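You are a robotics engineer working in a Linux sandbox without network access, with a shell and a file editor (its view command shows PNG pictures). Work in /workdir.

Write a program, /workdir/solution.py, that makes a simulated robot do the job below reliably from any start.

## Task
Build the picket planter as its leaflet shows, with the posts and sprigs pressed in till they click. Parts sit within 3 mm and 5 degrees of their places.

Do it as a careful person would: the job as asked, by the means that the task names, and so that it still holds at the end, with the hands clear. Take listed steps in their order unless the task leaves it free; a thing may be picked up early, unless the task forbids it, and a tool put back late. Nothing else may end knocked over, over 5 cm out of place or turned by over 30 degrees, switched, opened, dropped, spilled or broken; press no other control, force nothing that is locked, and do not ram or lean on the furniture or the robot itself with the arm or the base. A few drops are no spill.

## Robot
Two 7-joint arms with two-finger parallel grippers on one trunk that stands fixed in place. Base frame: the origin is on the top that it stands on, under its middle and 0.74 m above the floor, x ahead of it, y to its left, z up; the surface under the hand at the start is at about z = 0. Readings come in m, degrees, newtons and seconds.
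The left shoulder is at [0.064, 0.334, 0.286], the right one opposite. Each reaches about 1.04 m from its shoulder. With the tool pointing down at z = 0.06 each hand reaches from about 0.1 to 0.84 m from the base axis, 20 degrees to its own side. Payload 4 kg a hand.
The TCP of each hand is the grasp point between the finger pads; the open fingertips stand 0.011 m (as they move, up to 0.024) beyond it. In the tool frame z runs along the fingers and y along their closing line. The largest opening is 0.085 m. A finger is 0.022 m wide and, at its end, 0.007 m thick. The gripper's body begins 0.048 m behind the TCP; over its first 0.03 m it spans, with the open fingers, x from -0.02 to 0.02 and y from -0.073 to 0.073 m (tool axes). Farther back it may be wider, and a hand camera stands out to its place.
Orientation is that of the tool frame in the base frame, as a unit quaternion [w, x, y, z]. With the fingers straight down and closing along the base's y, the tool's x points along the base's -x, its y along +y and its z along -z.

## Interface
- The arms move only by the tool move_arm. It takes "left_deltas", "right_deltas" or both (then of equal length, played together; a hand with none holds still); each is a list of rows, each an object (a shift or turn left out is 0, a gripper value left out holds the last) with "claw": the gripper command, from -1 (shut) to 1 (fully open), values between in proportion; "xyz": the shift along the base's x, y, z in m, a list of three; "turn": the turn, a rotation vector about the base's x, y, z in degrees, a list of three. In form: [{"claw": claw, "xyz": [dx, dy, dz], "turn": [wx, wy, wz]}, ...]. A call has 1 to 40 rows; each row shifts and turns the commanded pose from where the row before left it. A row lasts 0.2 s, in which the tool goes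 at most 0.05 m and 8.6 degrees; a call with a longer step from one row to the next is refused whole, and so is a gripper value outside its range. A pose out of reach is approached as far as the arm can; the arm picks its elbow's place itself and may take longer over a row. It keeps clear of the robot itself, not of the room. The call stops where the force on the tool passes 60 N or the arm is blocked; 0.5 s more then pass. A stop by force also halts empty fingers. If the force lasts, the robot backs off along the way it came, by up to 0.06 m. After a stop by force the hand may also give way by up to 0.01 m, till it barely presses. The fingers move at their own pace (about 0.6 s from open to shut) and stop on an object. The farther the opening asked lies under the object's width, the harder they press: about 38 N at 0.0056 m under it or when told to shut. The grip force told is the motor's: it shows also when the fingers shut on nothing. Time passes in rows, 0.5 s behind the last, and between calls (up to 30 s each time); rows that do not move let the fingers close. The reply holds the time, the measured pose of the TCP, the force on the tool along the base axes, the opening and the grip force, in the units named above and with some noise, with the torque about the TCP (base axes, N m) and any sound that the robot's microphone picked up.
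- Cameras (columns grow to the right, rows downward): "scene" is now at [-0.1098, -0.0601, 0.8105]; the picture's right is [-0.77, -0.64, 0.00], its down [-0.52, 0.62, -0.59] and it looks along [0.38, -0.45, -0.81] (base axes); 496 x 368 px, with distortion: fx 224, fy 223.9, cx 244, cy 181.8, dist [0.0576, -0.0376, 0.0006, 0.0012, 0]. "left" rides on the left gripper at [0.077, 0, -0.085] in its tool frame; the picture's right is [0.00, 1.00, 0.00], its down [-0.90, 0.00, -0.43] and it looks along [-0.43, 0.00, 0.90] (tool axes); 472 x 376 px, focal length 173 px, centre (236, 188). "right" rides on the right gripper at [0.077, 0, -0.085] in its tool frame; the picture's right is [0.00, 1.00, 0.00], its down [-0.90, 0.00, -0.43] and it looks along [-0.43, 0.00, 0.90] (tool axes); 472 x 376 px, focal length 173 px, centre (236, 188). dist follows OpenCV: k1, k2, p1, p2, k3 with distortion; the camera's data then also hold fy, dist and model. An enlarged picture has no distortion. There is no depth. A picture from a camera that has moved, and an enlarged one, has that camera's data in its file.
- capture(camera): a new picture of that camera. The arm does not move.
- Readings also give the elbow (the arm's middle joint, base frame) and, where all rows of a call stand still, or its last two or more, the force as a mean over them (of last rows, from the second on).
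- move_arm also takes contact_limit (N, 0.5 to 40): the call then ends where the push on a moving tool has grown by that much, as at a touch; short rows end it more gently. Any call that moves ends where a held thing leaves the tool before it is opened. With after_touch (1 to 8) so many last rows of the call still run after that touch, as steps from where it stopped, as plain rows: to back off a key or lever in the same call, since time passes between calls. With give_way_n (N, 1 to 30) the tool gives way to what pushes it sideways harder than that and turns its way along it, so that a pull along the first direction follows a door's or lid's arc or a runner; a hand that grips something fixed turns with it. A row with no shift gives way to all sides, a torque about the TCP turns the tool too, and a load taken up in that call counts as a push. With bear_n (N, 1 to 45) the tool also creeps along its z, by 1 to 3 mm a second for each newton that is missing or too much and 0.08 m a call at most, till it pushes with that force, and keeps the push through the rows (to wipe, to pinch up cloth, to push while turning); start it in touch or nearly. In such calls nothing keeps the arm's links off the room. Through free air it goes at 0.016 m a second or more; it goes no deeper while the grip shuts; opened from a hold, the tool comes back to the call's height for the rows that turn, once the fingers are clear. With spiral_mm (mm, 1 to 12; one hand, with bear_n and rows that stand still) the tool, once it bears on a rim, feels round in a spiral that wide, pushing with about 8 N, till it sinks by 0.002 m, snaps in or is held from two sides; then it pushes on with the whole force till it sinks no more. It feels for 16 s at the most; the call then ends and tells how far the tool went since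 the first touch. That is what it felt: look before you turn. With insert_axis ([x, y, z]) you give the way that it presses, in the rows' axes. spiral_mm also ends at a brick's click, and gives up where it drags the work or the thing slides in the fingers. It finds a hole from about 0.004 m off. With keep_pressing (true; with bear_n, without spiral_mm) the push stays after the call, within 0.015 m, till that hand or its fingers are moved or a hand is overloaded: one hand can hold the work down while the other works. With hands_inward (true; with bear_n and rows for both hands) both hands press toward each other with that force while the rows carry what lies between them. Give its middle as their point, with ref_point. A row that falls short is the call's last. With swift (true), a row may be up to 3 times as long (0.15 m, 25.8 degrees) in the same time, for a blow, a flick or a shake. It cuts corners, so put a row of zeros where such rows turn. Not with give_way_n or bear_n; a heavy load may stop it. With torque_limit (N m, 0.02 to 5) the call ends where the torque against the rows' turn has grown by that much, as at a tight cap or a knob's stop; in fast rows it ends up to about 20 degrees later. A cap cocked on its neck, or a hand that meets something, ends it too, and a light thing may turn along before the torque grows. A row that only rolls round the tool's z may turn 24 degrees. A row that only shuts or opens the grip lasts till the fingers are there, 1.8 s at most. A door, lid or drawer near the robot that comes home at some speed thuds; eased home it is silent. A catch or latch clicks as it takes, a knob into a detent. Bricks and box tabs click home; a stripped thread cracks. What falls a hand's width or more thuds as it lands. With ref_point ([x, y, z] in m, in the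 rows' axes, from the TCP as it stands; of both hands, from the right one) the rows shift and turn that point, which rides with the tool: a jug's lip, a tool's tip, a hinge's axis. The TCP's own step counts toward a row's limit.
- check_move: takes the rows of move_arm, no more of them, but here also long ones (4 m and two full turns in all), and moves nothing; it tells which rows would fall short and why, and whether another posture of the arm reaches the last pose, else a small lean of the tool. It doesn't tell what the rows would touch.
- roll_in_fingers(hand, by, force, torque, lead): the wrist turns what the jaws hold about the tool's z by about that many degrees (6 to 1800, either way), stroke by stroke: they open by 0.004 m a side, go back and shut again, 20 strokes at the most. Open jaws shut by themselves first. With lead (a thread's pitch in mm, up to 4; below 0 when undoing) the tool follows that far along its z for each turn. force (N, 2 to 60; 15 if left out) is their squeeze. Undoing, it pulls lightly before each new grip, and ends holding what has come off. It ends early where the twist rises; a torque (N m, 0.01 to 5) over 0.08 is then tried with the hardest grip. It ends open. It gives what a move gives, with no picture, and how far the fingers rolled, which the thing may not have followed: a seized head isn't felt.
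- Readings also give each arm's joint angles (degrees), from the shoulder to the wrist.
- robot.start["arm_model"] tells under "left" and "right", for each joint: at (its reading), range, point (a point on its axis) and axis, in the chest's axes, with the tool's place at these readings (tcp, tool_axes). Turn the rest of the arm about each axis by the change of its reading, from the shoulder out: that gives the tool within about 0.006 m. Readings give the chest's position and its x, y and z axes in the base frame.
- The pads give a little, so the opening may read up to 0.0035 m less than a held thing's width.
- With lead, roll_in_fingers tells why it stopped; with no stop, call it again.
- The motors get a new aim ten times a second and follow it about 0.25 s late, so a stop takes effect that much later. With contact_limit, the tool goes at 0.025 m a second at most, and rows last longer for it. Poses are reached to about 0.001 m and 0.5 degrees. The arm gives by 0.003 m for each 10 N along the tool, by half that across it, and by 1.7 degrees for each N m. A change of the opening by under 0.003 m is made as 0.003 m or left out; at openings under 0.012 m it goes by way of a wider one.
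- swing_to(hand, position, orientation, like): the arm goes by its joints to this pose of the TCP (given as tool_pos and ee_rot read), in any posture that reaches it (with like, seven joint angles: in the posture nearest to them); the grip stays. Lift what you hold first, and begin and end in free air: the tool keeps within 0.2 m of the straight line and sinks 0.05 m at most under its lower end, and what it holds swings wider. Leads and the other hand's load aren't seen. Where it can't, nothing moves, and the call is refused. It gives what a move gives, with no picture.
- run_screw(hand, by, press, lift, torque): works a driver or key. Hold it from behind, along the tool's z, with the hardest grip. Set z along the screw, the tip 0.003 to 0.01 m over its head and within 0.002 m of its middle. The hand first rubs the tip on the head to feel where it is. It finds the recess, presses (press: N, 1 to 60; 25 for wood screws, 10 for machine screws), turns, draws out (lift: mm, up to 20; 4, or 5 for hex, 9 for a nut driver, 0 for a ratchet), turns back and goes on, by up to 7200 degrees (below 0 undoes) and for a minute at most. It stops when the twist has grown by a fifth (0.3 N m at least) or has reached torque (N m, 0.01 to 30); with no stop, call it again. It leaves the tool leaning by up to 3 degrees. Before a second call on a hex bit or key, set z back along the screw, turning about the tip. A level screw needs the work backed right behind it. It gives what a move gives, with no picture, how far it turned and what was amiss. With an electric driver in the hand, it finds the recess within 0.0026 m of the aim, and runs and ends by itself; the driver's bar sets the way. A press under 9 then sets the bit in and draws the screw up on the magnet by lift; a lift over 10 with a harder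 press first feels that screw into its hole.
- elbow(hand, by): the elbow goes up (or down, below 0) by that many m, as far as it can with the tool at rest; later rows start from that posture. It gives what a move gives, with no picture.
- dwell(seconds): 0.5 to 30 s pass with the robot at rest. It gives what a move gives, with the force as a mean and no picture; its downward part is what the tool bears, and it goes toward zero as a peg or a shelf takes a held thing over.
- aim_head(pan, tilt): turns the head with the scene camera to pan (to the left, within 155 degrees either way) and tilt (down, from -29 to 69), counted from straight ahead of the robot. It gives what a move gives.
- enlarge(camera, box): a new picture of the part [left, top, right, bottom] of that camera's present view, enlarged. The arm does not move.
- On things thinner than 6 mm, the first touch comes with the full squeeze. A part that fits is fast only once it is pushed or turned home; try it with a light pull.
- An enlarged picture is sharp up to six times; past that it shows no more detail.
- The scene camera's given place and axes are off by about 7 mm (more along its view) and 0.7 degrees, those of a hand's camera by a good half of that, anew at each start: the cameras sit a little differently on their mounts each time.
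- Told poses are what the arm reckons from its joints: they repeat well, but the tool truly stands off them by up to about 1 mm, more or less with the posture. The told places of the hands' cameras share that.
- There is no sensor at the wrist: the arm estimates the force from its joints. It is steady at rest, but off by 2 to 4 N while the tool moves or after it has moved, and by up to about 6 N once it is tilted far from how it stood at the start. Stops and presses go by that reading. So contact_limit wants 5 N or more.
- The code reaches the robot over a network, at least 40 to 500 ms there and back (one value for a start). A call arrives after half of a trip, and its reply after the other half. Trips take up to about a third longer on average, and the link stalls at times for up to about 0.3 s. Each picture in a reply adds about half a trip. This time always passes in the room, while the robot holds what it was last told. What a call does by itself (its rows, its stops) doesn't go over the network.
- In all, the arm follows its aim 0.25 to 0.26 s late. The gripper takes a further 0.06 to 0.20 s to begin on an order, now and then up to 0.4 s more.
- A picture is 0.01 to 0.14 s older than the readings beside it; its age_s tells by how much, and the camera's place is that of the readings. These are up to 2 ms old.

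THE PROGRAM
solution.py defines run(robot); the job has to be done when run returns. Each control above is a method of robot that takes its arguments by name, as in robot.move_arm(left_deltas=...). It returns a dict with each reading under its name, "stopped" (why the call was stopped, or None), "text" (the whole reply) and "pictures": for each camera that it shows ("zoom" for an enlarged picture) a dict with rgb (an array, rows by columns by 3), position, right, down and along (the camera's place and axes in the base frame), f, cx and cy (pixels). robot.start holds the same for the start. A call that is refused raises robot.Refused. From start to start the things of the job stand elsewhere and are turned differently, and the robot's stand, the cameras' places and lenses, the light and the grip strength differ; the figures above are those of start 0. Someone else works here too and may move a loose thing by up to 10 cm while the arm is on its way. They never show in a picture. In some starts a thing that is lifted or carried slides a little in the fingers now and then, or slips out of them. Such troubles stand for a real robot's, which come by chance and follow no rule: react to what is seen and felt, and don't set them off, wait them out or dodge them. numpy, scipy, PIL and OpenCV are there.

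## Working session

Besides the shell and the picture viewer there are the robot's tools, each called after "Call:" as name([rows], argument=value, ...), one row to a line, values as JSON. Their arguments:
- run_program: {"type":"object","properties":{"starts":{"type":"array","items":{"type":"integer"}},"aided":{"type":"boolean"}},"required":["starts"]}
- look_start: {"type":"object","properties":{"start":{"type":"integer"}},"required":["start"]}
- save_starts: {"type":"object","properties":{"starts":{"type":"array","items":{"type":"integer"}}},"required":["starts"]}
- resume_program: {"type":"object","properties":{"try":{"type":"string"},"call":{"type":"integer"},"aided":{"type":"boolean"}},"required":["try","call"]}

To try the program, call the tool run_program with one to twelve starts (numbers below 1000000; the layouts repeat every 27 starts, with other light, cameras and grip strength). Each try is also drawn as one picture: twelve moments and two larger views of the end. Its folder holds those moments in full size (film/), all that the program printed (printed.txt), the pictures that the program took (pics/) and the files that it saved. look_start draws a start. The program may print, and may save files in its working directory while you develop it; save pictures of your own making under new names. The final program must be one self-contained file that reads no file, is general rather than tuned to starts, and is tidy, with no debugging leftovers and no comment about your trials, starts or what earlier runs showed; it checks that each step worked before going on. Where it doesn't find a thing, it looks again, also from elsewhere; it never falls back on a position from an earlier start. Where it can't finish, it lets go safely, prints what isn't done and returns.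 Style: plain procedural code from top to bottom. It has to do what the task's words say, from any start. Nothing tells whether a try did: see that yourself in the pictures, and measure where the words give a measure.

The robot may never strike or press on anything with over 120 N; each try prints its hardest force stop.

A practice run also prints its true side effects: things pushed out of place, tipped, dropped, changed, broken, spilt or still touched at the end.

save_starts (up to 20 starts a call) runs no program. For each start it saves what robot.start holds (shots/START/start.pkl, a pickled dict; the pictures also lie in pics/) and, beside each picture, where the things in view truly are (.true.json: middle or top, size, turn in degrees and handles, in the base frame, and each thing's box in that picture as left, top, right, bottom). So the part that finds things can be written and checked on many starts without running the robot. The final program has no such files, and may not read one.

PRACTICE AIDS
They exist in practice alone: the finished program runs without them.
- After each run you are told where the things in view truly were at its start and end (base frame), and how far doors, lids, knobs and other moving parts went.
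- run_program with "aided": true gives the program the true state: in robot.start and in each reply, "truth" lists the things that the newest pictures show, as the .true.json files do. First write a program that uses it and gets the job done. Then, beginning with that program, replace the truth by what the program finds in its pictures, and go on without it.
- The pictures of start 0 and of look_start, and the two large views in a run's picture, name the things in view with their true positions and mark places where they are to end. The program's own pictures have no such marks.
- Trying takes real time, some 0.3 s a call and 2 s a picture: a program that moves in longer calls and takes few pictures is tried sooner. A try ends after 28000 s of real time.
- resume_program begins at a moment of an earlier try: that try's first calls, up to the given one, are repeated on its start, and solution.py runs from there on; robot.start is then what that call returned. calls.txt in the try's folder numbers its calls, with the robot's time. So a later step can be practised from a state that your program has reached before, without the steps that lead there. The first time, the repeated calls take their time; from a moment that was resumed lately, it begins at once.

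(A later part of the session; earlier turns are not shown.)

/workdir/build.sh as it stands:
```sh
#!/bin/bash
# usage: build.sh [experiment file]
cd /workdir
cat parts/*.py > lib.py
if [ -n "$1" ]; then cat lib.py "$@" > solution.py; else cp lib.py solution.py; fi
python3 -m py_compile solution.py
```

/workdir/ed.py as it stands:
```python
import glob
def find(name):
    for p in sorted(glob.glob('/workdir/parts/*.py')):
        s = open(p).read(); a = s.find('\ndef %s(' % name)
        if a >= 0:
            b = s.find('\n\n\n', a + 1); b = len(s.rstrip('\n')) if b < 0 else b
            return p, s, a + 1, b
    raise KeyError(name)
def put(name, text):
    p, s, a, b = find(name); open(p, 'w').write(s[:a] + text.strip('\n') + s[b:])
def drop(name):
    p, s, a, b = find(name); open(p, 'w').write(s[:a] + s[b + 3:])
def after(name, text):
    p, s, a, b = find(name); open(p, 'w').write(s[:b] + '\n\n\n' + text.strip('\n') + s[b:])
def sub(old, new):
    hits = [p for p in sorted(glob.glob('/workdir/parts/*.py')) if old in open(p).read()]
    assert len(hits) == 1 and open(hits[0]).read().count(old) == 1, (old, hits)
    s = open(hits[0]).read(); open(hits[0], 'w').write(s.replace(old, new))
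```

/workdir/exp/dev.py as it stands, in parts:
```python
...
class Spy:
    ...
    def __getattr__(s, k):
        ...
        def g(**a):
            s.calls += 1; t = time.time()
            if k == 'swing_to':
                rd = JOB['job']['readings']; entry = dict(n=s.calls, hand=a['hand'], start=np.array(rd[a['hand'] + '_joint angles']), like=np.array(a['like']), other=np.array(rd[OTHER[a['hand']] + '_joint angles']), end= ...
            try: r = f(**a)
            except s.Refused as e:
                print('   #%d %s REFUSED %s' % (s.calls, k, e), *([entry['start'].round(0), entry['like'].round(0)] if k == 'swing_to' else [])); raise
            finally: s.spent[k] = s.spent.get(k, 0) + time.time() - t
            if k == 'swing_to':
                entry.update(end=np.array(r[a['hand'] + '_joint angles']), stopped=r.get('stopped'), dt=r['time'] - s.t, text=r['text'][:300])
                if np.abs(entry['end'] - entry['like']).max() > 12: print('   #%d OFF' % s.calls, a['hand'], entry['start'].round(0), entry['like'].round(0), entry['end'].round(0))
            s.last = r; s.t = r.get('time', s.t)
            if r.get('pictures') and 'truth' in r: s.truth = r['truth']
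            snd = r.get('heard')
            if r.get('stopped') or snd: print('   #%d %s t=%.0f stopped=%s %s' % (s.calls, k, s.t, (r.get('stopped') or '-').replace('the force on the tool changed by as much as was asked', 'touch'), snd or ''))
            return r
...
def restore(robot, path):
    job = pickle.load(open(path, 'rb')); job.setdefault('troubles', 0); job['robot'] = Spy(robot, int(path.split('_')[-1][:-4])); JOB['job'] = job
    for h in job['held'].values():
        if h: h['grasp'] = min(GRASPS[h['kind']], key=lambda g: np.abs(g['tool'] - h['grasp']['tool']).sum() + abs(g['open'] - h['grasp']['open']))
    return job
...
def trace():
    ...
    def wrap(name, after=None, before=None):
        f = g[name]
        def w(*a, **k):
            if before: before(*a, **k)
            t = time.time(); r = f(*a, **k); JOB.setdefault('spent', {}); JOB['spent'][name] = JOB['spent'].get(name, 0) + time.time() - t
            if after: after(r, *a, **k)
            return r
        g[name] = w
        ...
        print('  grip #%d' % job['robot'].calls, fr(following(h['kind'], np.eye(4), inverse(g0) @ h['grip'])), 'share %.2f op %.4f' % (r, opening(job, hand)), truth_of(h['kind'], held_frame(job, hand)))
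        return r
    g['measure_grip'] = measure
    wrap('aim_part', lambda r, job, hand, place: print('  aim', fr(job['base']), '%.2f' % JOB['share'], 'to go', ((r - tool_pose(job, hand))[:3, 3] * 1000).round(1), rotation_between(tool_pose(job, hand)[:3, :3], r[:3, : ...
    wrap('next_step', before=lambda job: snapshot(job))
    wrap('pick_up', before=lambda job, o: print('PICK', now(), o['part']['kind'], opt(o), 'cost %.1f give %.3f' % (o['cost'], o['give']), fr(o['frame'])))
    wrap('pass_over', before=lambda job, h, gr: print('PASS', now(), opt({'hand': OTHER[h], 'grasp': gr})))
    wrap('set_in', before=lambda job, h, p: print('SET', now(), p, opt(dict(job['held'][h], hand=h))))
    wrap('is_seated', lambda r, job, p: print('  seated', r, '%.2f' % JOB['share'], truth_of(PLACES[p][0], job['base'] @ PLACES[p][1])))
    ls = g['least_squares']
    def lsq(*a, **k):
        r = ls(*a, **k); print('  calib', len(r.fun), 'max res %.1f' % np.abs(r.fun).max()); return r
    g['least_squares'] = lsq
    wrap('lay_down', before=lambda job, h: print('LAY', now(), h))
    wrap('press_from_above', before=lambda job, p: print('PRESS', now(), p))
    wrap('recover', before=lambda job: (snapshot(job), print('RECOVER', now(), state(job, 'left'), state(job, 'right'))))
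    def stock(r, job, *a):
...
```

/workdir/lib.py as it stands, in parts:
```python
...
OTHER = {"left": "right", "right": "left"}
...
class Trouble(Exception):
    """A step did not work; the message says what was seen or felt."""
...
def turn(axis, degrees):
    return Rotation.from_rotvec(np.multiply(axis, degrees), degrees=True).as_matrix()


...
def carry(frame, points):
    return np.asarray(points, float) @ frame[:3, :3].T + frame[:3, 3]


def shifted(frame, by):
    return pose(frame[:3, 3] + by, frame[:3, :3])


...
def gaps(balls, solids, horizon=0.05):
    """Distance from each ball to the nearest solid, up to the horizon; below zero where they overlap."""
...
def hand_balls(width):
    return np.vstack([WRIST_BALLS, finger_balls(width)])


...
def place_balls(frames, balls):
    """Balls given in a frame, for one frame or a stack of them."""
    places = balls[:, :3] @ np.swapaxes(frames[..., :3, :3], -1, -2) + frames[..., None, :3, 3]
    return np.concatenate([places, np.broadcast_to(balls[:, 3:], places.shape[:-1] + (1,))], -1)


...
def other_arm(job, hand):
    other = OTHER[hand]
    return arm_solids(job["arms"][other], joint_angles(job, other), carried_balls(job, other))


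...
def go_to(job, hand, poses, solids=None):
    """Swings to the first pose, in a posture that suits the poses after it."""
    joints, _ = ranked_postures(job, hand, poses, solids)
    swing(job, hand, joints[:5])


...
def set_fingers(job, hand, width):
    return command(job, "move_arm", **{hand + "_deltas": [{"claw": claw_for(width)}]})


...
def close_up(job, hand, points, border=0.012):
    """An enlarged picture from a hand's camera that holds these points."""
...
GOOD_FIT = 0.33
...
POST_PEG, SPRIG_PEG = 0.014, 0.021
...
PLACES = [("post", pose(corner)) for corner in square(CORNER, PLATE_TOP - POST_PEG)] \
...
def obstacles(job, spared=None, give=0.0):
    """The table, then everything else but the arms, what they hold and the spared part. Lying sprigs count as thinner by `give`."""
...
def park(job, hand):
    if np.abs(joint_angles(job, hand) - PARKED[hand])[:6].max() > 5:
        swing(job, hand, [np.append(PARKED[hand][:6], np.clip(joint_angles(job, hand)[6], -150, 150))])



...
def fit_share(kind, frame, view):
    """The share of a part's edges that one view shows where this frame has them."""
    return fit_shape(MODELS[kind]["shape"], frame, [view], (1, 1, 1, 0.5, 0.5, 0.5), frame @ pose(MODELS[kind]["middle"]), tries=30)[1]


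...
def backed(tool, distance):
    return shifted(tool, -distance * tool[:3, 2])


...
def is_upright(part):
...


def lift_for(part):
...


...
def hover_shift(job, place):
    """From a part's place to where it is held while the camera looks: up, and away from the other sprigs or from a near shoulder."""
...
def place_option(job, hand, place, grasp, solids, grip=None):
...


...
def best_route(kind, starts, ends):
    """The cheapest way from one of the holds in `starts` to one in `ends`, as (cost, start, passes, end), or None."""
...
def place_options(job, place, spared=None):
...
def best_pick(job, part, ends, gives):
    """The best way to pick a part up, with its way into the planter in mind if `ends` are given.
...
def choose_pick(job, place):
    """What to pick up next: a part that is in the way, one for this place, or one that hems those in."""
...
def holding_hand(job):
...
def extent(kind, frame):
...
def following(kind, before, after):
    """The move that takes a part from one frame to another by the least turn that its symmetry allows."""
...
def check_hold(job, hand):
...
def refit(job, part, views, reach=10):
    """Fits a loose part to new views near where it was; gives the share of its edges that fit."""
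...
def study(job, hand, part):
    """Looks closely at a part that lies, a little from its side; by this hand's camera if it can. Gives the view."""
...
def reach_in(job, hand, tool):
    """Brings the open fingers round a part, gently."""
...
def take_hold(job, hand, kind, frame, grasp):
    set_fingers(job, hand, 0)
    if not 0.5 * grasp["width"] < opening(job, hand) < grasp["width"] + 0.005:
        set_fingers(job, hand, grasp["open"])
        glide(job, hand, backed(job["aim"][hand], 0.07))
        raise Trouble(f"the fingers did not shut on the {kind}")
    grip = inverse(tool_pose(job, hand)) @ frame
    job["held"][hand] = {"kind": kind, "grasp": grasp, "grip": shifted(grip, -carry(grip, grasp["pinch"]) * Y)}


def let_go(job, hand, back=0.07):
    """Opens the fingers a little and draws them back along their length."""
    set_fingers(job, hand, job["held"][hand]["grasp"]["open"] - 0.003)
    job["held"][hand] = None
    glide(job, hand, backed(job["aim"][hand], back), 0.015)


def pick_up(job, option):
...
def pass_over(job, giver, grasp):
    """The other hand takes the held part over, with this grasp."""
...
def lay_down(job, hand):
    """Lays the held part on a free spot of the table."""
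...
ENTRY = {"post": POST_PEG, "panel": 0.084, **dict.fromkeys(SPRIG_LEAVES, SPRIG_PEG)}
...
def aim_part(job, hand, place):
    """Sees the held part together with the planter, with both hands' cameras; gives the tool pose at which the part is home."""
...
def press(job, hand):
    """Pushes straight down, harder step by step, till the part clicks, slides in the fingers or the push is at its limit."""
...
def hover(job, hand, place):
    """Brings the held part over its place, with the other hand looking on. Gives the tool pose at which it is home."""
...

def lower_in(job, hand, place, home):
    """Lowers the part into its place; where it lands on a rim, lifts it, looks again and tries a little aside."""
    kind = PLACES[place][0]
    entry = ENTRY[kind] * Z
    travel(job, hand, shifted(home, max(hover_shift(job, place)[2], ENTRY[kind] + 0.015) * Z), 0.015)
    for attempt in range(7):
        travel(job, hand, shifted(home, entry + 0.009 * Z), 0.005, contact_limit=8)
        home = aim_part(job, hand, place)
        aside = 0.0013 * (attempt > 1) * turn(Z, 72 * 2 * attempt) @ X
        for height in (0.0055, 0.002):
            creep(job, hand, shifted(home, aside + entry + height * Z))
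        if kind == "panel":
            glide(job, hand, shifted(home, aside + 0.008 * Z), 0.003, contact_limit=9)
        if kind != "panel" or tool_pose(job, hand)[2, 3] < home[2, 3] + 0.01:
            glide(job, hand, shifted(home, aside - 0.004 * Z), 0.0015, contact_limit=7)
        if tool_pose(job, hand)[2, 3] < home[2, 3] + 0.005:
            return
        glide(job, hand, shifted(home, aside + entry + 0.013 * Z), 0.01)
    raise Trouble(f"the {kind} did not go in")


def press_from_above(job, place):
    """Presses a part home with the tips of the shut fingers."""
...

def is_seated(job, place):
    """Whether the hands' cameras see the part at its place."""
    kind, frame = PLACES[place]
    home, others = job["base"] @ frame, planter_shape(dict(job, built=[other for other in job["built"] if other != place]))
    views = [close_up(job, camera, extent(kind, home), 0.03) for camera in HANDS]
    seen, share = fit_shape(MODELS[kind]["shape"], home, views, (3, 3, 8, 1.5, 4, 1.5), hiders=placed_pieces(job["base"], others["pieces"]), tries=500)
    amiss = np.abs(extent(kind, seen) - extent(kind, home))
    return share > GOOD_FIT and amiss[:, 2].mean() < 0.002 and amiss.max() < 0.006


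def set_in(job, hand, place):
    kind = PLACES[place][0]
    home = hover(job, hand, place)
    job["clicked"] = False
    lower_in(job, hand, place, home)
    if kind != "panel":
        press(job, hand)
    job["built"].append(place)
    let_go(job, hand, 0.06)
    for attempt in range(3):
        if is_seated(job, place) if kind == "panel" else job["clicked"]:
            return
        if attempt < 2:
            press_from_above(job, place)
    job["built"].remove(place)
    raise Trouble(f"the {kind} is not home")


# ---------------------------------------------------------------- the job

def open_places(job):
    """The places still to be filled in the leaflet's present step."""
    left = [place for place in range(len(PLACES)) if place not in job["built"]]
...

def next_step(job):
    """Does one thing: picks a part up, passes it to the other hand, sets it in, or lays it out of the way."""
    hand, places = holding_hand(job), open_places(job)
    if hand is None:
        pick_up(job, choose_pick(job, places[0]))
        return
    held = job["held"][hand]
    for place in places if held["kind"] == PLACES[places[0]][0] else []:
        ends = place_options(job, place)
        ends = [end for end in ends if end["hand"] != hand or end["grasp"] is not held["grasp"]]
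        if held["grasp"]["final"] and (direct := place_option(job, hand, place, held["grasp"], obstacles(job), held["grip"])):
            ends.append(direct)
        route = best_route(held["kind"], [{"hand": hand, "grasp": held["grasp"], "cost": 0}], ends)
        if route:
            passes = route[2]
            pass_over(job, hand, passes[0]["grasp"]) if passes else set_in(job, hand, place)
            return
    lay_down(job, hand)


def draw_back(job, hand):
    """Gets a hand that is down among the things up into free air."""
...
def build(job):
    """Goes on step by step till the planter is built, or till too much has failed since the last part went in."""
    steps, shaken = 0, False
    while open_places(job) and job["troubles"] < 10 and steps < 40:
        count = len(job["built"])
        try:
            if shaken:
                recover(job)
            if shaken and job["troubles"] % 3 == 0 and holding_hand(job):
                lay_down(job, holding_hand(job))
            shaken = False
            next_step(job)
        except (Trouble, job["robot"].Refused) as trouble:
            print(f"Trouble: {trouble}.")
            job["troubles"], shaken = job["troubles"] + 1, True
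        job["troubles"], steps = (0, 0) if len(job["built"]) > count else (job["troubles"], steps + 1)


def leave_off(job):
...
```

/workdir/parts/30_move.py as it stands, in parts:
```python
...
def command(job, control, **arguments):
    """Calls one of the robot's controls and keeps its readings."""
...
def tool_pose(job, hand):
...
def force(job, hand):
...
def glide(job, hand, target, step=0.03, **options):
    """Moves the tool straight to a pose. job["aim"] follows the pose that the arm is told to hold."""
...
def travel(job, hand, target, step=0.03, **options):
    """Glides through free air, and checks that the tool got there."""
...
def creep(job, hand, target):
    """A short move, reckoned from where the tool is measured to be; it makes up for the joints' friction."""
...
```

```bash
cd /workdir && cat t_refit.py; grep -n -A75 "^SET #42" runs/026_start7/printed.txt | grep -vE "^[0-9]+-      " | cut -c1-130 | head -70
```

```text
from ovl import *
import lib,re,glob,sys,time
CENTRE = {'tall': .0985, 'short': .0795, 'blossom': .0825}
def cases(pat):
    for d in sorted(glob.glob(pat)):
        lines=open(d+'/printed.txt').read().split('\n')
        for i,l in enumerate(lines):
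            m=re.match(r'PICK #(\d+) .* (tall|short|blossom) .*give [\d.]+ \[(.*?)\]',l)
            if not m: continue
            pos=np.array(m[3].split(),float)/1000; ns=[]
            for l2 in lines[i+1:]:
                if re.match('[A-Z]',l2): break
                m2=re.match(r'  refit #(\d+)',l2)
                if m2: ns.append(m2[1])
            if not ns: continue
            try: job=L(d+'/job_%s.pkl'%m[1])
            except Exception: continue
            part=min([p for p in job['loose'] if p['kind']==m[2]],key=lambda p:np.linalg.norm(p['frame'][:3,3]-pos))
            if is_upright(part): continue
            yield d,m[1],job,part,[L(d+'/v%s.pkl'%n) for n in ns]
def err(part,v):
    c=carry(part['frame'],CENTRE[part['kind']]*Z); T=[t for t in v['truth'] if part['kind'] in t['name']]
    if not T: return '?'
    t=min(T,key=lambda t:np.linalg.norm(c-t['centre'])); return '%s %+d'%((1000*(c-t['centre'])).round(0).astype(int),round(angle_between(part['frame'][:3,2],Z)-t['tilt']))
if __name__=='__main__':
  for d,n,job,part,views in cases(sys.argv[1]):
    out='%s %s %s %s'%(d[5:],n,part['kind'],err(part,views[0])); t=time.time()
    for k in range(len(views)):
        for v in views: v['hiders']=placed_pieces(job['base'],planter_shape(job)['pieces'])
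        s=refit(job,part,views[:k+1],(14,8)[k]); out+=' | %.2f %s'%(s,err(part,views[k]))
    print(out,'one',['%.2f'%fit_share(part['kind'],part['frame'],v) for v in views],'t%.1f'%(time.time()-t),flush=True)
13:SET #42 t=117 real=151 0 Rt0/27
14-  grip #47 [ 1.6  0.8 -0.5] [0.3 0.2 0.2] share 0.78 op 0.0180 err [-0.6  0.9  0. ] tilt 0/0
15-  aim [ 270.5 -112.9    0. ] [94.7  0.   0. ] 0.78 to go [  0.6  -0.7 -59. ] [ 0.2 -0.2  0. ]
16-  grip #51 [ 0.4 -0.1 -0.2] [ 0.1 -0.1 -0.1] share 0.76 op 0.0180 err [-0.9  1.5  0.6] tilt 0/0
17-  aim [ 270.5 -112.7    0. ] [94.8  0.   0. ] 0.76 to go [  0.1   0.2 -22.6] [-0.2  0.  -0.2]
18-   creep [-0.1 -0.3  0.7] [-0.17  0.08 -0.26]
19-   creep [-0.1  0.  -0.7] [ 0.29 -0.02  0.2 ]
20-   #54 move_arm t=140 stopped=stopped in row 5 (right hand): touch; the commanded pose now lies on the row's line, as far along
21-  grip #58 [-0.4 -0.2 -0.1] [-0.2  0.1 -0.1] share 0.78 op 0.0180 err [-0.6  1.7 -0.3] tilt 0/0
22-  aim [ 270.5 -112.8    0. ] [94.8  0.   0. ] 0.78 to go [ -0.1  -0.1 -22.7] [-0.2  0.1 -0. ]
23-   creep [ 0.2 -0.1  0.7] [-0.23 -0.02  0.02]
24-   creep [ 0.2  0.1 -0.5] [ 0.24 -0.23  0.14]
25-   #61 move_arm t=147 stopped=stopped in row 6 (right hand): touch; the commanded pose now lies on the row's line, as far along
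26-  grip #65 [ 0.3  0.4 -0.2] [-0.1 -0.1  0.1] share 0.74 op 0.0180 err [-1.   1.  -0.4] tilt 0/0
27-  aim [ 270.5 -112.8    0. ] [94.8  0.   0. ] 0.74 to go [  0.4  -0.3 -22.6] [-0.3  0.1  0.1]
28-   creep [-0.3 -0.1  0.9] [-0.15  0.08 -0.1 ]
29-   creep [-0.3  0.2 -0.3] [-0.16  0.2  -0.1 ]
30-   #68 move_arm t=154 stopped=stopped in row 6 (right hand): touch; the commanded pose now lies on the row's line, as far along
31-  grip #72 [ 0.2 -0.4  0.1] [-0.1  0.  -0.1] share 0.75 op 0.0180 err [-0.7  1.7 -0.4] tilt 0/0
32-  aim [ 270.5 -112.7    0. ] [94.8  0.   0. ] 0.75 to go [ -0.   -0.2 -22.6] [ 0.2 -0.   0.1]
33-   creep [ 0.3 -0.3  0.1] [ 0.28 -0.08 -0.24]
34-   creep [-0.4  0.7 -0.2] [-0.19  0.13  0.45]
35-   #75 move_arm t=162 stopped=stopped in row 6 (right hand): touch; the commanded pose now lies on the row's line, as far along
36-  grip #79 [ 0.3 -0.   0.2] [ 0. -0. -0.] share 0.73 op 0.0180 err [-0.5  2.   0.2] tilt 0/0
37-  aim [ 270.4 -112.5    0. ] [94.8  0.   0. ] 0.73 to go [ -0.4  -0.3 -22.2] [ 0.2 -0.1 -0.4]
38-   creep [-0.5 -0.7  1.1] [-0.15  0.1  -0.25]
39-   creep [ 0.2  0.3 -0.7] [ 0.32 -0.11 -0.25]
40-   #82 move_arm t=169 stopped=stopped in row 6 (right hand): touch; the commanded pose now lies on the row's line, as far along
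41-  grip #86 [-0.4 -0.  -0.3] [-0.  -0.  -0.1] share 0.75 op 0.0180 err [-1.2  0.9 -0.5] tilt 0/0
42-  aim [ 270.5 -112.8    0. ] [94.8  0.   0. ] 0.75 to go [ -0.4  -0.2 -22.4] [-0.3  0.2  0.1]
43-   creep [-0.5  0.7  0.5] [-0.14  0.01  0.36]
44-   creep [-0.5 -0.3 -0.7] [-0.14  0.01 -0.22]
45-   #89 move_arm t=176 stopped=stopped in row 5 (right hand): touch; the commanded pose now lies on the row's line, as far along
46-  grip #93 [ 0.2 -0.3 -0. ] [ 0.  -0.   0.1] share 0.73 op 0.0180 err [-1.1  1.3  0.3] tilt 0/0
47-  aim [ 270.5 -112.6    0. ] [94.8  0.   0. ] 0.73 to go [ -0.7   0.4 -23.3] [ 0.1 -0.1  0.2]
48-   creep [-0.6 -0.2  0.1] [-0.11  0.1  -0.23]
49-   creep [0.7 0.3 0.1] [ 0.35 -0.11  0.46]
50-   #96 move_arm t=183 stopped=stopped in row 6 (right hand): touch; the commanded pose now lies on the row's line, as far along
51-Trouble: the post did not go in.
52-RECOVER #97 t=184 real=264 left [0.3614, -0.0613, 0.2279] op 0.0852 gf 0 F [-0.9, 0.2, 1.8] M [0.07, -0.05, 0.08] right [0.3486
53-   #100 OFF right [ 61.   9.  39. 115.  -7.  58. -14.] [ 36.  -1.   0. 111.  -8.  49.  13.] [ 51.  -2.  15. 111.  -8.  49.  12.
54-STOCK #111 t=217 real=336 base [ 272.3 -113.6    0. ] [94.9  0.   0. ] rack [277.2  84.1   0. ] [3.6 0.  0. ] holder [ 315.2 -3
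62-SET #111 t=217 real=336 0 Rt0/27
63-   #118 OFF left [-26. -56. -14.  86.  21.  69. -75.] [-31. -57. -18.  93.  24.  70. -64.] [ -0. -44. -34.  93.  54.  94. -93.]
64-  grip #128 [-0.8  1.1 -1.8] [0.5 0.1 0.8] share 0.83 op 0.0180 err [-1.3 -0.7  0.8] tilt 1/1
65-  aim [ 270.3 -114.6    0. ] [94.7  0.   0. ] 0.83 to go [ -2.5  -1.4 -57.8] [ 0.9  0.2 -0.7]
66-  grip #132 [-0.1 -0.1  0.2] [0.2 0.1 0.1] share 0.79 op 0.0180 err [-1.4 -0.4  0.3] tilt 1/0
67-  aim [ 270.  -114.5    0. ] [94.7  0.   0. ] 0.79 to go [ -0.   -0.2 -23.3] [ 0.3 -0.1 -0.4]
68-   creep [ 0.   0.1 -0.3] [ 0.23 -0.1  -0.22]
69-   creep [-0.1  0.3  0.2] [ 0.23 -0.1  -0.13]
70-   #135 move_arm t=290 stopped=stopped in row 14 (right hand): touch; the commanded pose now lies on the row's line, as far alo
71-   #140 move_arm t=296 stopped=- snap
72-PICK #143 t=299 real=465 post Rt0/27 cost 0.1 give 0.000 [173.8  56.5   6. ] [3.6 0.  0. ]
73-   #145 OFF left [-23. -69. -85.  76.  -2.  85. -43.] [  5. -73. -65.  63. -10.  53. -34.] [  7. -57. -98.  62.  35.  57. -60.]
74-  refit #151 post [173.8  56.2   5.9] [3.7 0.  0.4] True 0.80 err [1.8 0.8 0.4] tilt 0/0
75-  one view 0.80
76-SET #156 t=341 real=506 1 Rt0/27
77-   #167 OFF left [ 16. -72.   3.  79.  13.  84. -54.] [ 19. -79.   2.  80.  17.  84. -57.] [-27. -50.  69.  82. -52. 108.   8.]
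78-   #175 OFF left [  32.  -55.  -43.    9.   42.  110. -126.] [ -7. -64. -81.  51.  17.  90. -92.] [ -7. -59. -94.  51.  29.  93
79-  grip #179 [ 1.5 -1.1 -2.1] [ 0.   0.1 -0.8] share 0.73 op 0.0180 err [-0.9 -1.3  0. ] tilt 1/1
80-  aim [ 270.  -114.8    0. ] [94.7  0.   0. ] 0.73 to go [  1.5  -0.1 -58. ] [-0.8 -0.3  0.3]
81-  grip #183 [ 0.1 -0.1  0.1] [-0.2 -0.  -0.1] share 0.76 op 0.0180 err [-0.8 -0.9  0.2] tilt 0/0
82-  aim [ 269.7 -114.9    0. ] [94.7  0.   0. ] 0.76 to go [  0.2  -0.3 -23.2] [-0.  -0.2  0. ]
83-   creep [ 0.1 -0.5 -0.3] [ 0.21  0.21 -0.04]
84-   creep [ 0.4 -0.1  0.7] [-0.01 -0.37 -0.03]
85-   #186 move_arm t=405 stopped=stopped in row 8 (right hand): touch; the commanded pose now lies on the row's line, as far alon
86-  grip #190 [ 0.4 -0.4  0.4] [-0.1 -0.   0. ] share 0.72 op 0.0180 err [-1.4 -0.6  0.2] tilt 1/0
87-  aim [ 269.5 -114.6    0. ] [94.6  0.   0. ] 0.72 to go [  0.   -0.5 -23.3] [0.1 0.3 0. ]
88-   creep [ 0.1 -0.1 -0. ] [-0.02 -0.35 -0.02]
--
```

```bash
cd /workdir && ls runs/026_start7 | head -30; sed -n 50,64p runs/026_start7/calls.txt | cut -c1-400; sed -n 132,141p runs/026_start7/calls.txt | cut -c1-400; ls runs/026_start7/pics | head; du -sh runs; df -h /workdir
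```

```text
calls.txt
film
film.png
job_111.pkl
job_143.pkl
job_156.pkl
job_203.pkl
job_221.pkl
job_240.pkl
job_249.pkl
job_278.pkl
job_288.pkl
job_305.pkl
job_31.pkl
job_316.pkl
job_333.pkl
job_343.pkl
job_364.pkl
job_374.pkl
job_397.pkl
job_412.pkl
job_42.pkl
job_424.pkl
job_461.pkl
job_481.pkl
job_500.pkl
job_513.pkl
job_532.pkl
job_552.pkl
job_576.pkl
50 135.3 s enlarge
51 135.7 s enlarge
52 137.5 s move_arm
53 138.4 s move_arm
54 140.2 s move_arm
55 141.3 s move_arm
56 142.2 s move_arm
57 142.4 s enlarge
58 142.8 s enlarge
59 144.4 s move_arm
60 145.4 s move_arm
61 147.3 s move_arm
62 148.5 s move_arm
63 149.4 s move_arm
64 149.6 s enlarge
132 284.0 s enlarge
133 285.6 s move_arm
134 286.6 s move_arm
135 290.1 s move_arm
136 291.3 s move_arm
137 292.4 s move_arm
138 293.5 s move_arm
139 294.6 s move_arm
140 295.7 s move_arm
141 296.6 s move_arm
000_left.json
000_left.png
000_right.json
000_right.png
000_scene.json
000_scene.png
004_zoom.json
004_zoom.png
006_zoom.json
006_zoom.png
1.6G	runs
Filesystem      Size  Used Avail Use% Mounted on
/dev/vda        252G  3.2G   78G   4% /
```

```bash
cd /workdir && cat > exp/e30.py <<'E'
def run(robot):
    trace()
    job = restore(robot, '/workdir/runs/026_start7/job_42.pkl'); hand = holding_hand(job); place = 0
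    home = hover(job, hand, place); entry = POST_PEG * Z
    travel(job, hand, shifted(home, 0.06 * Z), 0.015)
    def go(aside):
        travel(job, hand, shifted(home, entry + 0.009 * Z), 0.005)
        h = aim_part(job, hand, place)
        for height in (0.0055, 0.002): creep(job, hand, shifted(h, aside + entry + height * Z))
        return h
    for a in ((0, 0), (1.2, 0), (-1.2, 0), (0, 1.2), (0, -1.2), (2.2, 0), (0, -2.2)):
        aside = np.array([*a, 0]) / 1000
        home = go(aside); f0 = force(job, hand)
        r = glide(job, hand, shifted(home, aside + 0.004 * Z), 0.0015, contact_limit=17)
        print('TRY', a, 'at', ((tool_pose(job, hand) - home)[:3, 3] * 1000).round(1), 'dF', (force(job, hand) - f0).round(1), bool(r['stopped']))
        glide(job, hand, shifted(home, aside + entry + 0.013 * Z), 0.005)
    aside = np.array([-0.002, 0.002, 0]); home = go(aside)
    glide(job, hand, shifted(home, aside + entry - 0.001 * Z), 0.001)
    t = time.time()
    r = command(job, 'move_arm', **{hand + '_deltas': [{'xyz': [0, 0, 0]}] * 2}, bear_n=14, spiral_mm=4, insert_axis=[0, 0, -1])
    print('SPIRAL', r['text'][:900], 'real', time.time() - t, 'at', ((tool_pose(job, hand) - home)[:3, 3] * 1000).round(1))
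    aim_part(job, hand, place)
E
./build.sh exp/dev.py exp/e30.py
```

```text
(no output)
```

Call:
resume_program(try="026_start7", call=42, aided=true)

```text
start 7: the program ran to its end; ended at 202 s after 64 calls; force stops 0; side effects: pp post1 is still touched; picture: runs/027_start7/film.png
truly, at the start (base frame, m): planter base middle [0.271, -0.115, 0.026], turned -85.0 degrees; fence panel middle [0.226, 0.08, 0.053], turned -86.0 degrees; fence panel middle [0.275, 0.083, 0.053], turned -86.0 degrees; fence panel middle [0.325, 0.087, 0.053], turned -86.0 degrees; fence panel middle [0.375, 0.09, 0.053], turned -86.0 degrees; corner post middle [0.166, 0.139, 0.058], turned -86.0 degrees; corner post middle [0.169, 0.097, 0.058], turned -86.0 degrees; corner post middle [0.172, 0.055, 0.058], turned -86.0 degrees; corner post middle [0.175, 0.013, 0.058], turned -86.0 degrees; tall mandarin sprig middle [0.496, -0.253, 0.027], turned 133.0 degrees; blossom sprig middle [0.278, -0.397, 0.017], turned 87.0 degrees; blossom sprig middle [0.486, -0.178, 0.017], turned -171.0 degrees; short mandarin sprig middle [0.156, -0.122, 0.025], turned 2.0 degrees; short mandarin sprig middle [0.115, -0.214, 0.025], turned -100.0 degrees; short mandarin sprig middle [0.196, -0.422, 0.025], turned 70.0 degrees; short mandarin sprig middle [0.517, -0.363, 0.025], turned -38.0 degrees
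truly, at the end (base frame, m): planter base middle [0.27, -0.115, 0.026], turned -85.0 degrees; fence panel middle [0.226, 0.08, 0.053], turned -86.0 degrees; fence panel middle [0.276, 0.083, 0.053], turned -86.0 degrees; fence panel middle [0.325, 0.087, 0.053], turned -86.0 degrees; fence panel middle [0.375, 0.09, 0.053], turned -86.0 degrees; corner post middle [0.166, 0.139, 0.058], turned -86.0 degrees; corner post middle [0.348, -0.181, 0.057], turned 5.0 degrees; corner post middle [0.172, 0.055, 0.058], turned -86.0 degrees; corner post middle [0.175, 0.013, 0.058], turned -86.0 degrees; tall mandarin sprig middle [0.496, -0.253, 0.027], turned 133.0 degrees; blossom sprig middle [0.278, -0.397, 0.017], turned 87.0 degrees; blossom sprig middle [0.486, -0.178, 0.017], turned -171.0 degrees; short mandarin sprig middle [0.156, -0.122, 0.025], turned 2.0 degrees; short mandarin sprig middle [0.115, -0.214, 0.025], turned -100.0 degrees; short mandarin sprig middle [0.196, -0.422, 0.025], turned 70.0 degrees; short mandarin sprig middle [0.517, -0.363, 0.025], turned -38.0 degrees
are 0.74 op 0.0180 err [-0.6  1.8 -0.2] tilt 0/0
  aim [ 269.8 -112.7    0. ] [94.5  0.   0. ] 0.74 to go [ -0.3   0.2 -22.8] [ 0.1 -0.1 -0.2]
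   creep [-0.3  0.7 -0.4] [-0.06 -0.   -0.27]
   creep [ 0.1 -0.3  0.1] [-0.06 -0.    0.19]
   #89 move_arm t=180 stopped=stopped in row 8 (right hand): touch; the commanded pose now lies on the row's line, as far along as the tool got 
TRY (2.2, 0) at [ 2.2 -0.  12.6] dF [-0.5  0.9  1.1] True
  grip #93 [-0.1 -0.1  0.1] [-0.1 -0.   0.1] share 0.73 op 0.0180 err [-1.1  1.4 -0.2] tilt 0/0
  aim [ 269.8 -113.     0. ] [94.5  0.   0. ] 0.73 to go [  0.2   0.5 -22.8] [ 0.  -0.1 -0.1]
   creep [0.7 0.7 0.1] [-0.03  0.22  0.12]
   creep [-0.  -0.2  0.5] [ 0.44 -0.1  -0.33]
   #96 move_arm t=188 stopped=stopped in row 8 (right hand): touch; the commanded pose now lies on the row's line, as far along as the tool got 
TRY (0, -2.2) at [ 0.3 -2.2 11.7] dF [-0.5  1.   0.9] True
  grip #100 [-0.   0.3  0. ] [ 0.1 -0.2 -0.1] share 0.74 op 0.0180 err [-1.2  1.3 -0.4] tilt 0/0
  aim [ 269.9 -113.1    0. ] [94.4  0.   0. ] 0.74 to go [  0.6   0.6 -22.6] [-0.3  0.3  0.1]
   creep [ 0.7 -0.3 -0.5] [-0.1   0.06 -0.07]
   creep [0.3 0.2 0.8] [ 0.02 -0.05 -0.07]
   #104 move_arm t=201 stopped=stopped in row 2 (right hand): it sank and bears again, or is held from two sides; the commanded pose is now the measured one snap
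SPIRAL time: 201.2
left_tool_pos: [0.3613, -0.0611, 0.2281]
left_ee_rot: [0.193, 0.636, 0.682, -0.307]
left_contact_force: [-0.4, 0.0, 1.0]
left_mean force: [-0.37, 0.04, 1.03]
left_moment: [0.05, 0.18, 0.07]
left_opening: 0.0852
left_grasp_force: 0.1
left_joint angles: [27.6, 22.6, -1.2, 111.2, -58.3, 48.5, -81.2]
left_elbow: [0.2061, 0.26, 0.6741]
right_tool_pos: [0.3479, -0.1817, 0.098]
right_ee_rot: [-0.001, 0.999, 0.039, -0.006]
right_contact_force: [-0.7, 0.2, 0.2]
right_mean force: [-0.18, -1.1, 6.59]
right_moment: [0.08, 0.08, 0.19]
right_opening: 0.018
right_grasp_force: 37.1
right_joint angles: [51.2, 24.4, 32.0, 126.5, -22.7, 35.3, 1.9]
right_elbow: [0.1761, -0.196, 0.6681]
right joints allow a turn about the tool's z of: [230.0, -270.0]
the right tool went since the first touch: [0.0016, -0.0032, -0.0143]
chest position: [-0.0001, -0.0001, 0.2858]
chest axes: [[1.0, 0.0, 0.0], [0.0, real 11.966915845870972 at [-0.6 -0.5 -0.7]
  grip #106 [ 0.6 -1.6 -0. ] [ 0.1  0.2 -0.9] share 0.76 op 0.0180 err [-1.4  2.1 -0.7] tilt 0/0
  aim [ 269.5 -112.4    0. ] [94.3  0.   0. ] 0.76 to go [0.1 0.1 0.6] [ 0.   0.2 -0.4]
```

```bash
cd /workdir && grep -E "TRY|stopped" runs/027_start7/printed.txt | cut -c1-100
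```

```text
   #54 move_arm t=140 stopped=stopped in row 8 (right hand): touch; the commanded pose now lies on t
TRY (0, 0) at [ 0.5  0.  11.4] dF [-0.8 -0.5  1.9] True
TRY (1.2, 0) at [ 1.1 -0.1  3.5] dF [-1.5  1.  -0.5] False
TRY (-1.2, 0) at [-0.4  0.4  4.5] dF [2.7 0.9 1.4] False
   #75 move_arm t=164 stopped=stopped in row 8 (right hand): touch; the commanded pose now lies on t
TRY (0, 1.2) at [ 0.3  0.9 12.3] dF [ 0.2  1.2 -0.9] True
   #82 move_arm t=172 stopped=stopped in row 8 (right hand): touch; the commanded pose now lies on t
TRY (0, -1.2) at [ 0.5 -0.4 11.5] dF [-0.8 -0.6  1. ] True
   #89 move_arm t=180 stopped=stopped in row 8 (right hand): touch; the commanded pose now lies on t
TRY (2.2, 0) at [ 2.2 -0.  12.6] dF [-0.5  0.9  1.1] True
   #96 move_arm t=188 stopped=stopped in row 8 (right hand): touch; the commanded pose now lies on t
TRY (0, -2.2) at [ 0.3 -2.2 11.7] dF [-0.5  1.   0.9] True
   #104 move_arm t=201 stopped=stopped in row 2 (right hand): it sank and bears again, or is held fr
```

```bash
cd /workdir && cat > /tmp/e3.py <<'E'
import sys; sys.path.insert(0,'/workdir')
from ed import *
put('let_go','''
def let_go(job, hand, back=0.07):
    """Opens the fingers a little and draws them back along their length."""
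    held, job["held"][hand] = job["held"][hand], None
    set_fingers(job, hand, held["grasp"]["open"] - 0.003)
    glide(job, hand, backed(job["aim"][hand], back), 0.015)
''')
sub('''"grip": shifted(grip, -carry(grip, grasp["pinch"]) * Y)}''','''"grip": shifted(grip, -carry(grip, grasp["pinch"]) * Y), "troubles": 0}''')
put('pick_up','''
def line_up(job, option, views):
    """Brings the open hand before the part and looks at it again; gives the tool pose at which to grasp it."""
    hand, part = option["hand"], option["part"]
    park(job, OTHER[hand])
    set_fingers(job, hand, option["grasp"]["open"])
    go_to(job, hand, option["way"], obstacles(job, part, option["give"]) + other_arm(job, hand))
    views.append(close_up(job, hand, extent(part["kind"], part["frame"]), 0.035))
    if refit(job, part, views, 8 if len(views) > 1 else 10) < GOOD_FIT or fit_share(part["kind"], part["frame"], views[-1]) < 0.75 * GOOD_FIT:
        raise Trouble(f"the {part['kind']} is not where it was")
    return following(part["kind"], option["frame"], part["frame"]) @ option["tool"]


def pick_up(job, option):
    part = option["part"]
    views = [] if is_upright(part) else [study(job, option["hand"], part)]
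    for _ in range(3):
        if views:
            option = best_pick(job, part, option["ends"], (option["give"], option["give"] + 0.003)) or option
        hand, grasp = option["hand"], option["grasp"]
        job["failed"].append(option["tool"])
        tool = line_up(job, option, views)
        job["failed"].pop()
        if gaps(place_balls(tool, hand_balls(grasp["open"])), obstacles(job, part, option["give"] + 0.002)).min() > -0.0015:
            break
    job["failed"].append(tool)
    reach_in(job, hand, tool)
    take_hold(job, hand, part["kind"], part["frame"], grasp)
    job["loose"] = [other for other in job["loose"] if other is not part]
    travel(job, hand, shifted(tool, 0.02 * Z), 0.005)
    travel(job, hand, shifted(tool, lift_for(part) * Z))
    check_hold(job, hand)
    job["failed"].pop()
''')
put('lower_in','''
def feel_for_hole(job, hand):
    """Lets a post that bears on the rim of its hole feel its way in."""
    command(job, "move_arm", **{hand + "_deltas": [{"xyz": [0, 0, 0]}] * 2}, bear_n=14, spiral_mm=3, insert_axis=[0, 0, -1])
    job["aim"][hand] = tool_pose(job, hand)


def lower_in(job, hand, place, home):
    """Lowers the part into its place; where it lands on a rim, lifts it, looks again and tries a little aside."""
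    kind = PLACES[place][0]
    entry = ENTRY[kind] * Z
    travel(job, hand, shifted(home, max(hover_shift(job, place)[2], ENTRY[kind] + 0.015) * Z), 0.015)
    for attempt in range(6):
        travel(job, hand, shifted(home, entry + 0.009 * Z), 0.005, contact_limit=8)
        home = aim_part(job, hand, place)
        aside = 0.0013 * (attempt > 1) * turn(Z, 90 * attempt) @ X
        for height in (0.0055, 0.002):
            creep(job, hand, shifted(home, aside + entry + height * Z))
        if kind == "panel":
            glide(job, hand, shifted(home, aside + 0.008 * Z), 0.003, contact_limit=9)
        if kind != "panel" or tool_pose(job, hand)[2, 3] < home[2, 3] + 0.01:
            glide(job, hand, shifted(home, aside - 0.004 * Z), 0.0015, contact_limit=8)
        if kind == "post" and tool_pose(job, hand)[2, 3] > home[2, 3] + 0.005:
            feel_for_hole(job, hand)
        if job["clicked"] or tool_pose(job, hand)[2, 3] < home[2, 3] + 0.005:
            return
        glide(job, hand, shifted(job["aim"][hand], (home[2, 3] + ENTRY[kind] + 0.013 - job["aim"][hand][2, 3]) * Z), 0.01)
    raise Trouble(f"the {kind} did not go in")
''')
sub('''def is_seated(job, place):
    """Whether the hands' cameras see the part at its place."""''','''def is_seated(job, place, proud=0.002):
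    """Whether the hands' cameras see the part at its place, or no higher above it than `proud`."""''')
sub('''amiss[:, 2].mean() < 0.002 and amiss.max() < 0.006''','''amiss[:, 2].mean() < proud and amiss.max() < proud + 0.004''')
put('set_in','''
def set_in(job, hand, place):
    """Puts the held part into its place. A post or sprig is home once it has clicked, a panel once it is seen to be down."""
    kind = PLACES[place][0]
    home = hover(job, hand, place)
    job["clicked"] = False
    lower_in(job, hand, place, home)
    if kind != "panel":
        press(job, hand)
        if not job["clicked"] and not is_seated(job, place, 0.007):
            glide(job, hand, shifted(job["aim"][hand], 0.06 * Z), 0.01)
            raise Trouble(f"the {kind} is not in its hole")
    job["built"].append(place)
    let_go(job, hand, 0.06)
    for _ in range(2):
        if is_seated(job, place) if kind == "panel" else job["clicked"]:
            return
        press_from_above(job, place)
    if not job["clicked"] and not is_seated(job, place):
        job["built"].remove(place)
        raise Trouble(f"the {kind} is not home")
''')
put('next_step','''
def next_step(job):
    """Does one thing: picks a part up, passes it to the other hand, sets it in, or lays it down.

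    Each trouble puts another place first, and counts against the present hold."""
    hand, places = holding_hand(job), np.roll(open_places(job), -job["troubles"]).tolist()
    if hand is None:
        pick_up(job, choose_pick(job, places[0]))
        return
    held = job["held"][hand]
    for place in places if held["kind"] == PLACES[places[0]][0] and held["troubles"] < 4 else []:
        ends = [end for end in place_options(job, place) if end["hand"] != hand or end["grasp"] is not held["grasp"]]
        if held["grasp"]["final"] and (direct := place_option(job, hand, place, held["grasp"], obstacles(job), held["grip"])):
            ends.append(dict(direct, cost=direct["cost"] + 0.7 * held["troubles"]))
        route = best_route(held["kind"], [{"hand": hand, "grasp": held["grasp"], "cost": 0}], ends)
        if route:
            passes = route[2]
            pass_over(job, hand, passes[0]["grasp"]) if passes else set_in(job, hand, place)
            return
    lay_down(job, hand)
''')
sub('''            if shaken and job["troubles"] % 3 == 0 and holding_hand(job):
                lay_down(job, holding_hand(job))
''','')
sub('''            job["troubles"], shaken = job["troubles"] + 1, True
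''','''            job["troubles"], shaken = job["troubles"] + 1, True
            for held in filter(None, job["held"].values()):
                held["troubles"] += 1
''')
E
python3 /tmp/e3.py && python3 - <<'E'
s=open('/workdir/exp/dev.py').read()
s=s.replace("wrap('is_seated', lambda r, job, p:","wrap('feel_for_hole', lambda r, job, h: print('  spiral', job['robot'].last['text'].split('since the first touch')[-1][:30]))\n    wrap('is_seated', lambda r, job, p, *a:")
s=s.replace("        if h: h['grasp'] =","        if h: h.setdefault('troubles', 0)\n        if h: h['grasp'] =")
s=s.replace("stopped or '-').replace(","stopped or '-').replace(").replace(".replace('the force on the tool changed by as much as was asked', 'touch')",".replace('the force on the tool changed by as much as was asked', 'touch').split('; the commanded')[0]")
open('/workdir/exp/dev.py','w').write(s)
s=open('/workdir/fake.py').read()
s=s.replace("        if h: h['grasp'] =","        if h: h.setdefault('troubles', 0)\n        if h: h['grasp'] =")
open('/workdir/fake.py','w').write(s)
E
./build.sh exp/dev.py; python3 -m pyflakes lib.py 2>/dev/null | head; sed -i 's/job.update(edge=job\[.edge_fine.\],/job.update(troubles=0,edge=job["edge_fine"],/' t_plan.py; time python3 t_seq.py 3 19 21 26
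```

```text
{'post': 28, 'panel': 41, 'tall': 95, 'blossom': 95, 'short': 83}
3 po Rt-10/27 0.3 | po Lt-10/27 0.3 | po Lt-20/27 0.4 | po Rt-30/27 0.9 | pa Rt0/20 4.4 | pa Rt-10/20 0.6 | pa Rt0/20 0.5 | pa Lt0/20 0.3 | ta Rt-48/45 1.8 | bl Rl75/26 1.7 | bl Rl-75/26 2.7 | sh Rt-48/45 2.4 | sh Rt-36/45 2.6 | sh Rl90/26 3.2 | sh Rl90/26 2.2 t 52
19 bl Rl75/14 4.0 ASIDE[ 0.48 -0.24  0.02] 0.6 | sh Rl-120/14 4.3 ASIDE[ 0.05 -0.18  0.02] 0.7 | po Rt0/27 0.3 | po Lt-10/27 0.3 | po Lt-30/27 1.8 | po Rt-30/27 0.9 | pa Rt-30/20 2.3 | pa Rt-10/20 1.0 | pa Lt-10/20 0.7 | pa Lt-10/20 0.4 | ta Rt-12/45 0.2 | bl Lt-24/43 0.9 | bl Ll90/26 1.5 | sh Ll-90/26 2.8 | sh Ll75/26 2.4 | sh Rt-120/45 2.2 | sh Rl-90/26 2.4 t 53
21 po Rt-10/27 0.2 | po Lt-10/27 0.2 | po Lt-10/27 0.2 | po Rt-30/27 1.3 | pa Lt-20/20 1.8 | pa Rt-20/20 0.8 | pa Rt-10/20 0.3 | sh Rl-75/26 3.2 ASIDE[ 0.47 -0.25  0.02] 0.3 | pa Rt-10/20 0.3 | ta Rt-84/45 2.2 | bl Rt-36/43 1.1 | bl Rt-96/43 2.2 | sh Rl90/26 1.8 | sh Rt-120/45 3.0 | sh Rt-36/45 1.7 | sh Rl105/26 2.1 t 54
26 po Rt-10/27 0.2 | po Lt-10/27 0.2 | po Lt-10/27 0.2 | po Lt-10/27 0.7 | pa Lt-20/20 1.4 | pa Rt-10/20 0.3 | pa Rt0/20 0.4 | pa Rt-10/20 0.3 | ta Rl-75/14 2.5 | bl Rt96/43 2.5 | bl Rt120/37 3.5 | sh Rt-24/45 1.2 | sh Rt-48/45 1.6 | sh Rt-120/45 2.2 | sh Rl-105/26 1.8 t 46
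real	3m25.255s
user	3m24.181s
sys	0m0.876s
```

```bash
cd /workdir && ./build.sh exp/dev.py && cat > rep.py <<'E'
import re,sys,glob
for d in sorted(glob.glob(sys.argv[1])):
    out=[]
    for l in open(d+'/printed.txt'):
        l=l.rstrip()
        if m:=re.match(r'PICK (#\d+) \S+ \S+ (\w+) (\S+)',l): out.append('\n  %s %s %s'%(m[1],m[2],m[3]))
        elif m:=re.match(r'PASS \S+ \S+ \S+ (\S+)',l): out.append('>'+m[1])
        elif m:=re.match(r'SET (\S+) \S+ \S+ (\d+)',l): out.append('SET%s'%m[2])
        elif m:=re.match(r'(LAY|PRESS) (\S+)',l): out.append(m[1]+m[2])
        elif l.startswith('Trouble'): out.append('[%s]'%l[9:70])
        elif l.startswith('RECOVER'): out.append(l.split()[1])
        elif 'spiral' in l: out.append('sp')
        elif 'REFUSED' in l: out.append('r')
        elif ' OFF ' in l: out.append('off')
        elif 'snap' in l: out.append('!')
        elif 'thud' in l: out.append('THUD')
        elif 'stopped=' in l and 'touch' in l: out.append('t'+re.search(r'row (\d+)',l)[1])
        elif 'stopped=' in l and 'sank' not in l: out.append('{%s}'%l.strip()[:110])
        elif 'seated False' in l: out.append('unseated')
        elif l.startswith('STOCK') and 'missing []' not in l: out.append(l[l.index('missing'):])
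        elif l.startswith(('END','Not done','The planter','Traceback')): out.append('\n  '+l)
    txt=' '.join(out); txt=re.sub(r'(r ){4,}',lambda m:'r*%d '%(len(m[0])//2),txt)
    print(d,txt.replace(' \n ',' |') if len(sys.argv)>2 else txt)
E
```

```text
(no output)
```

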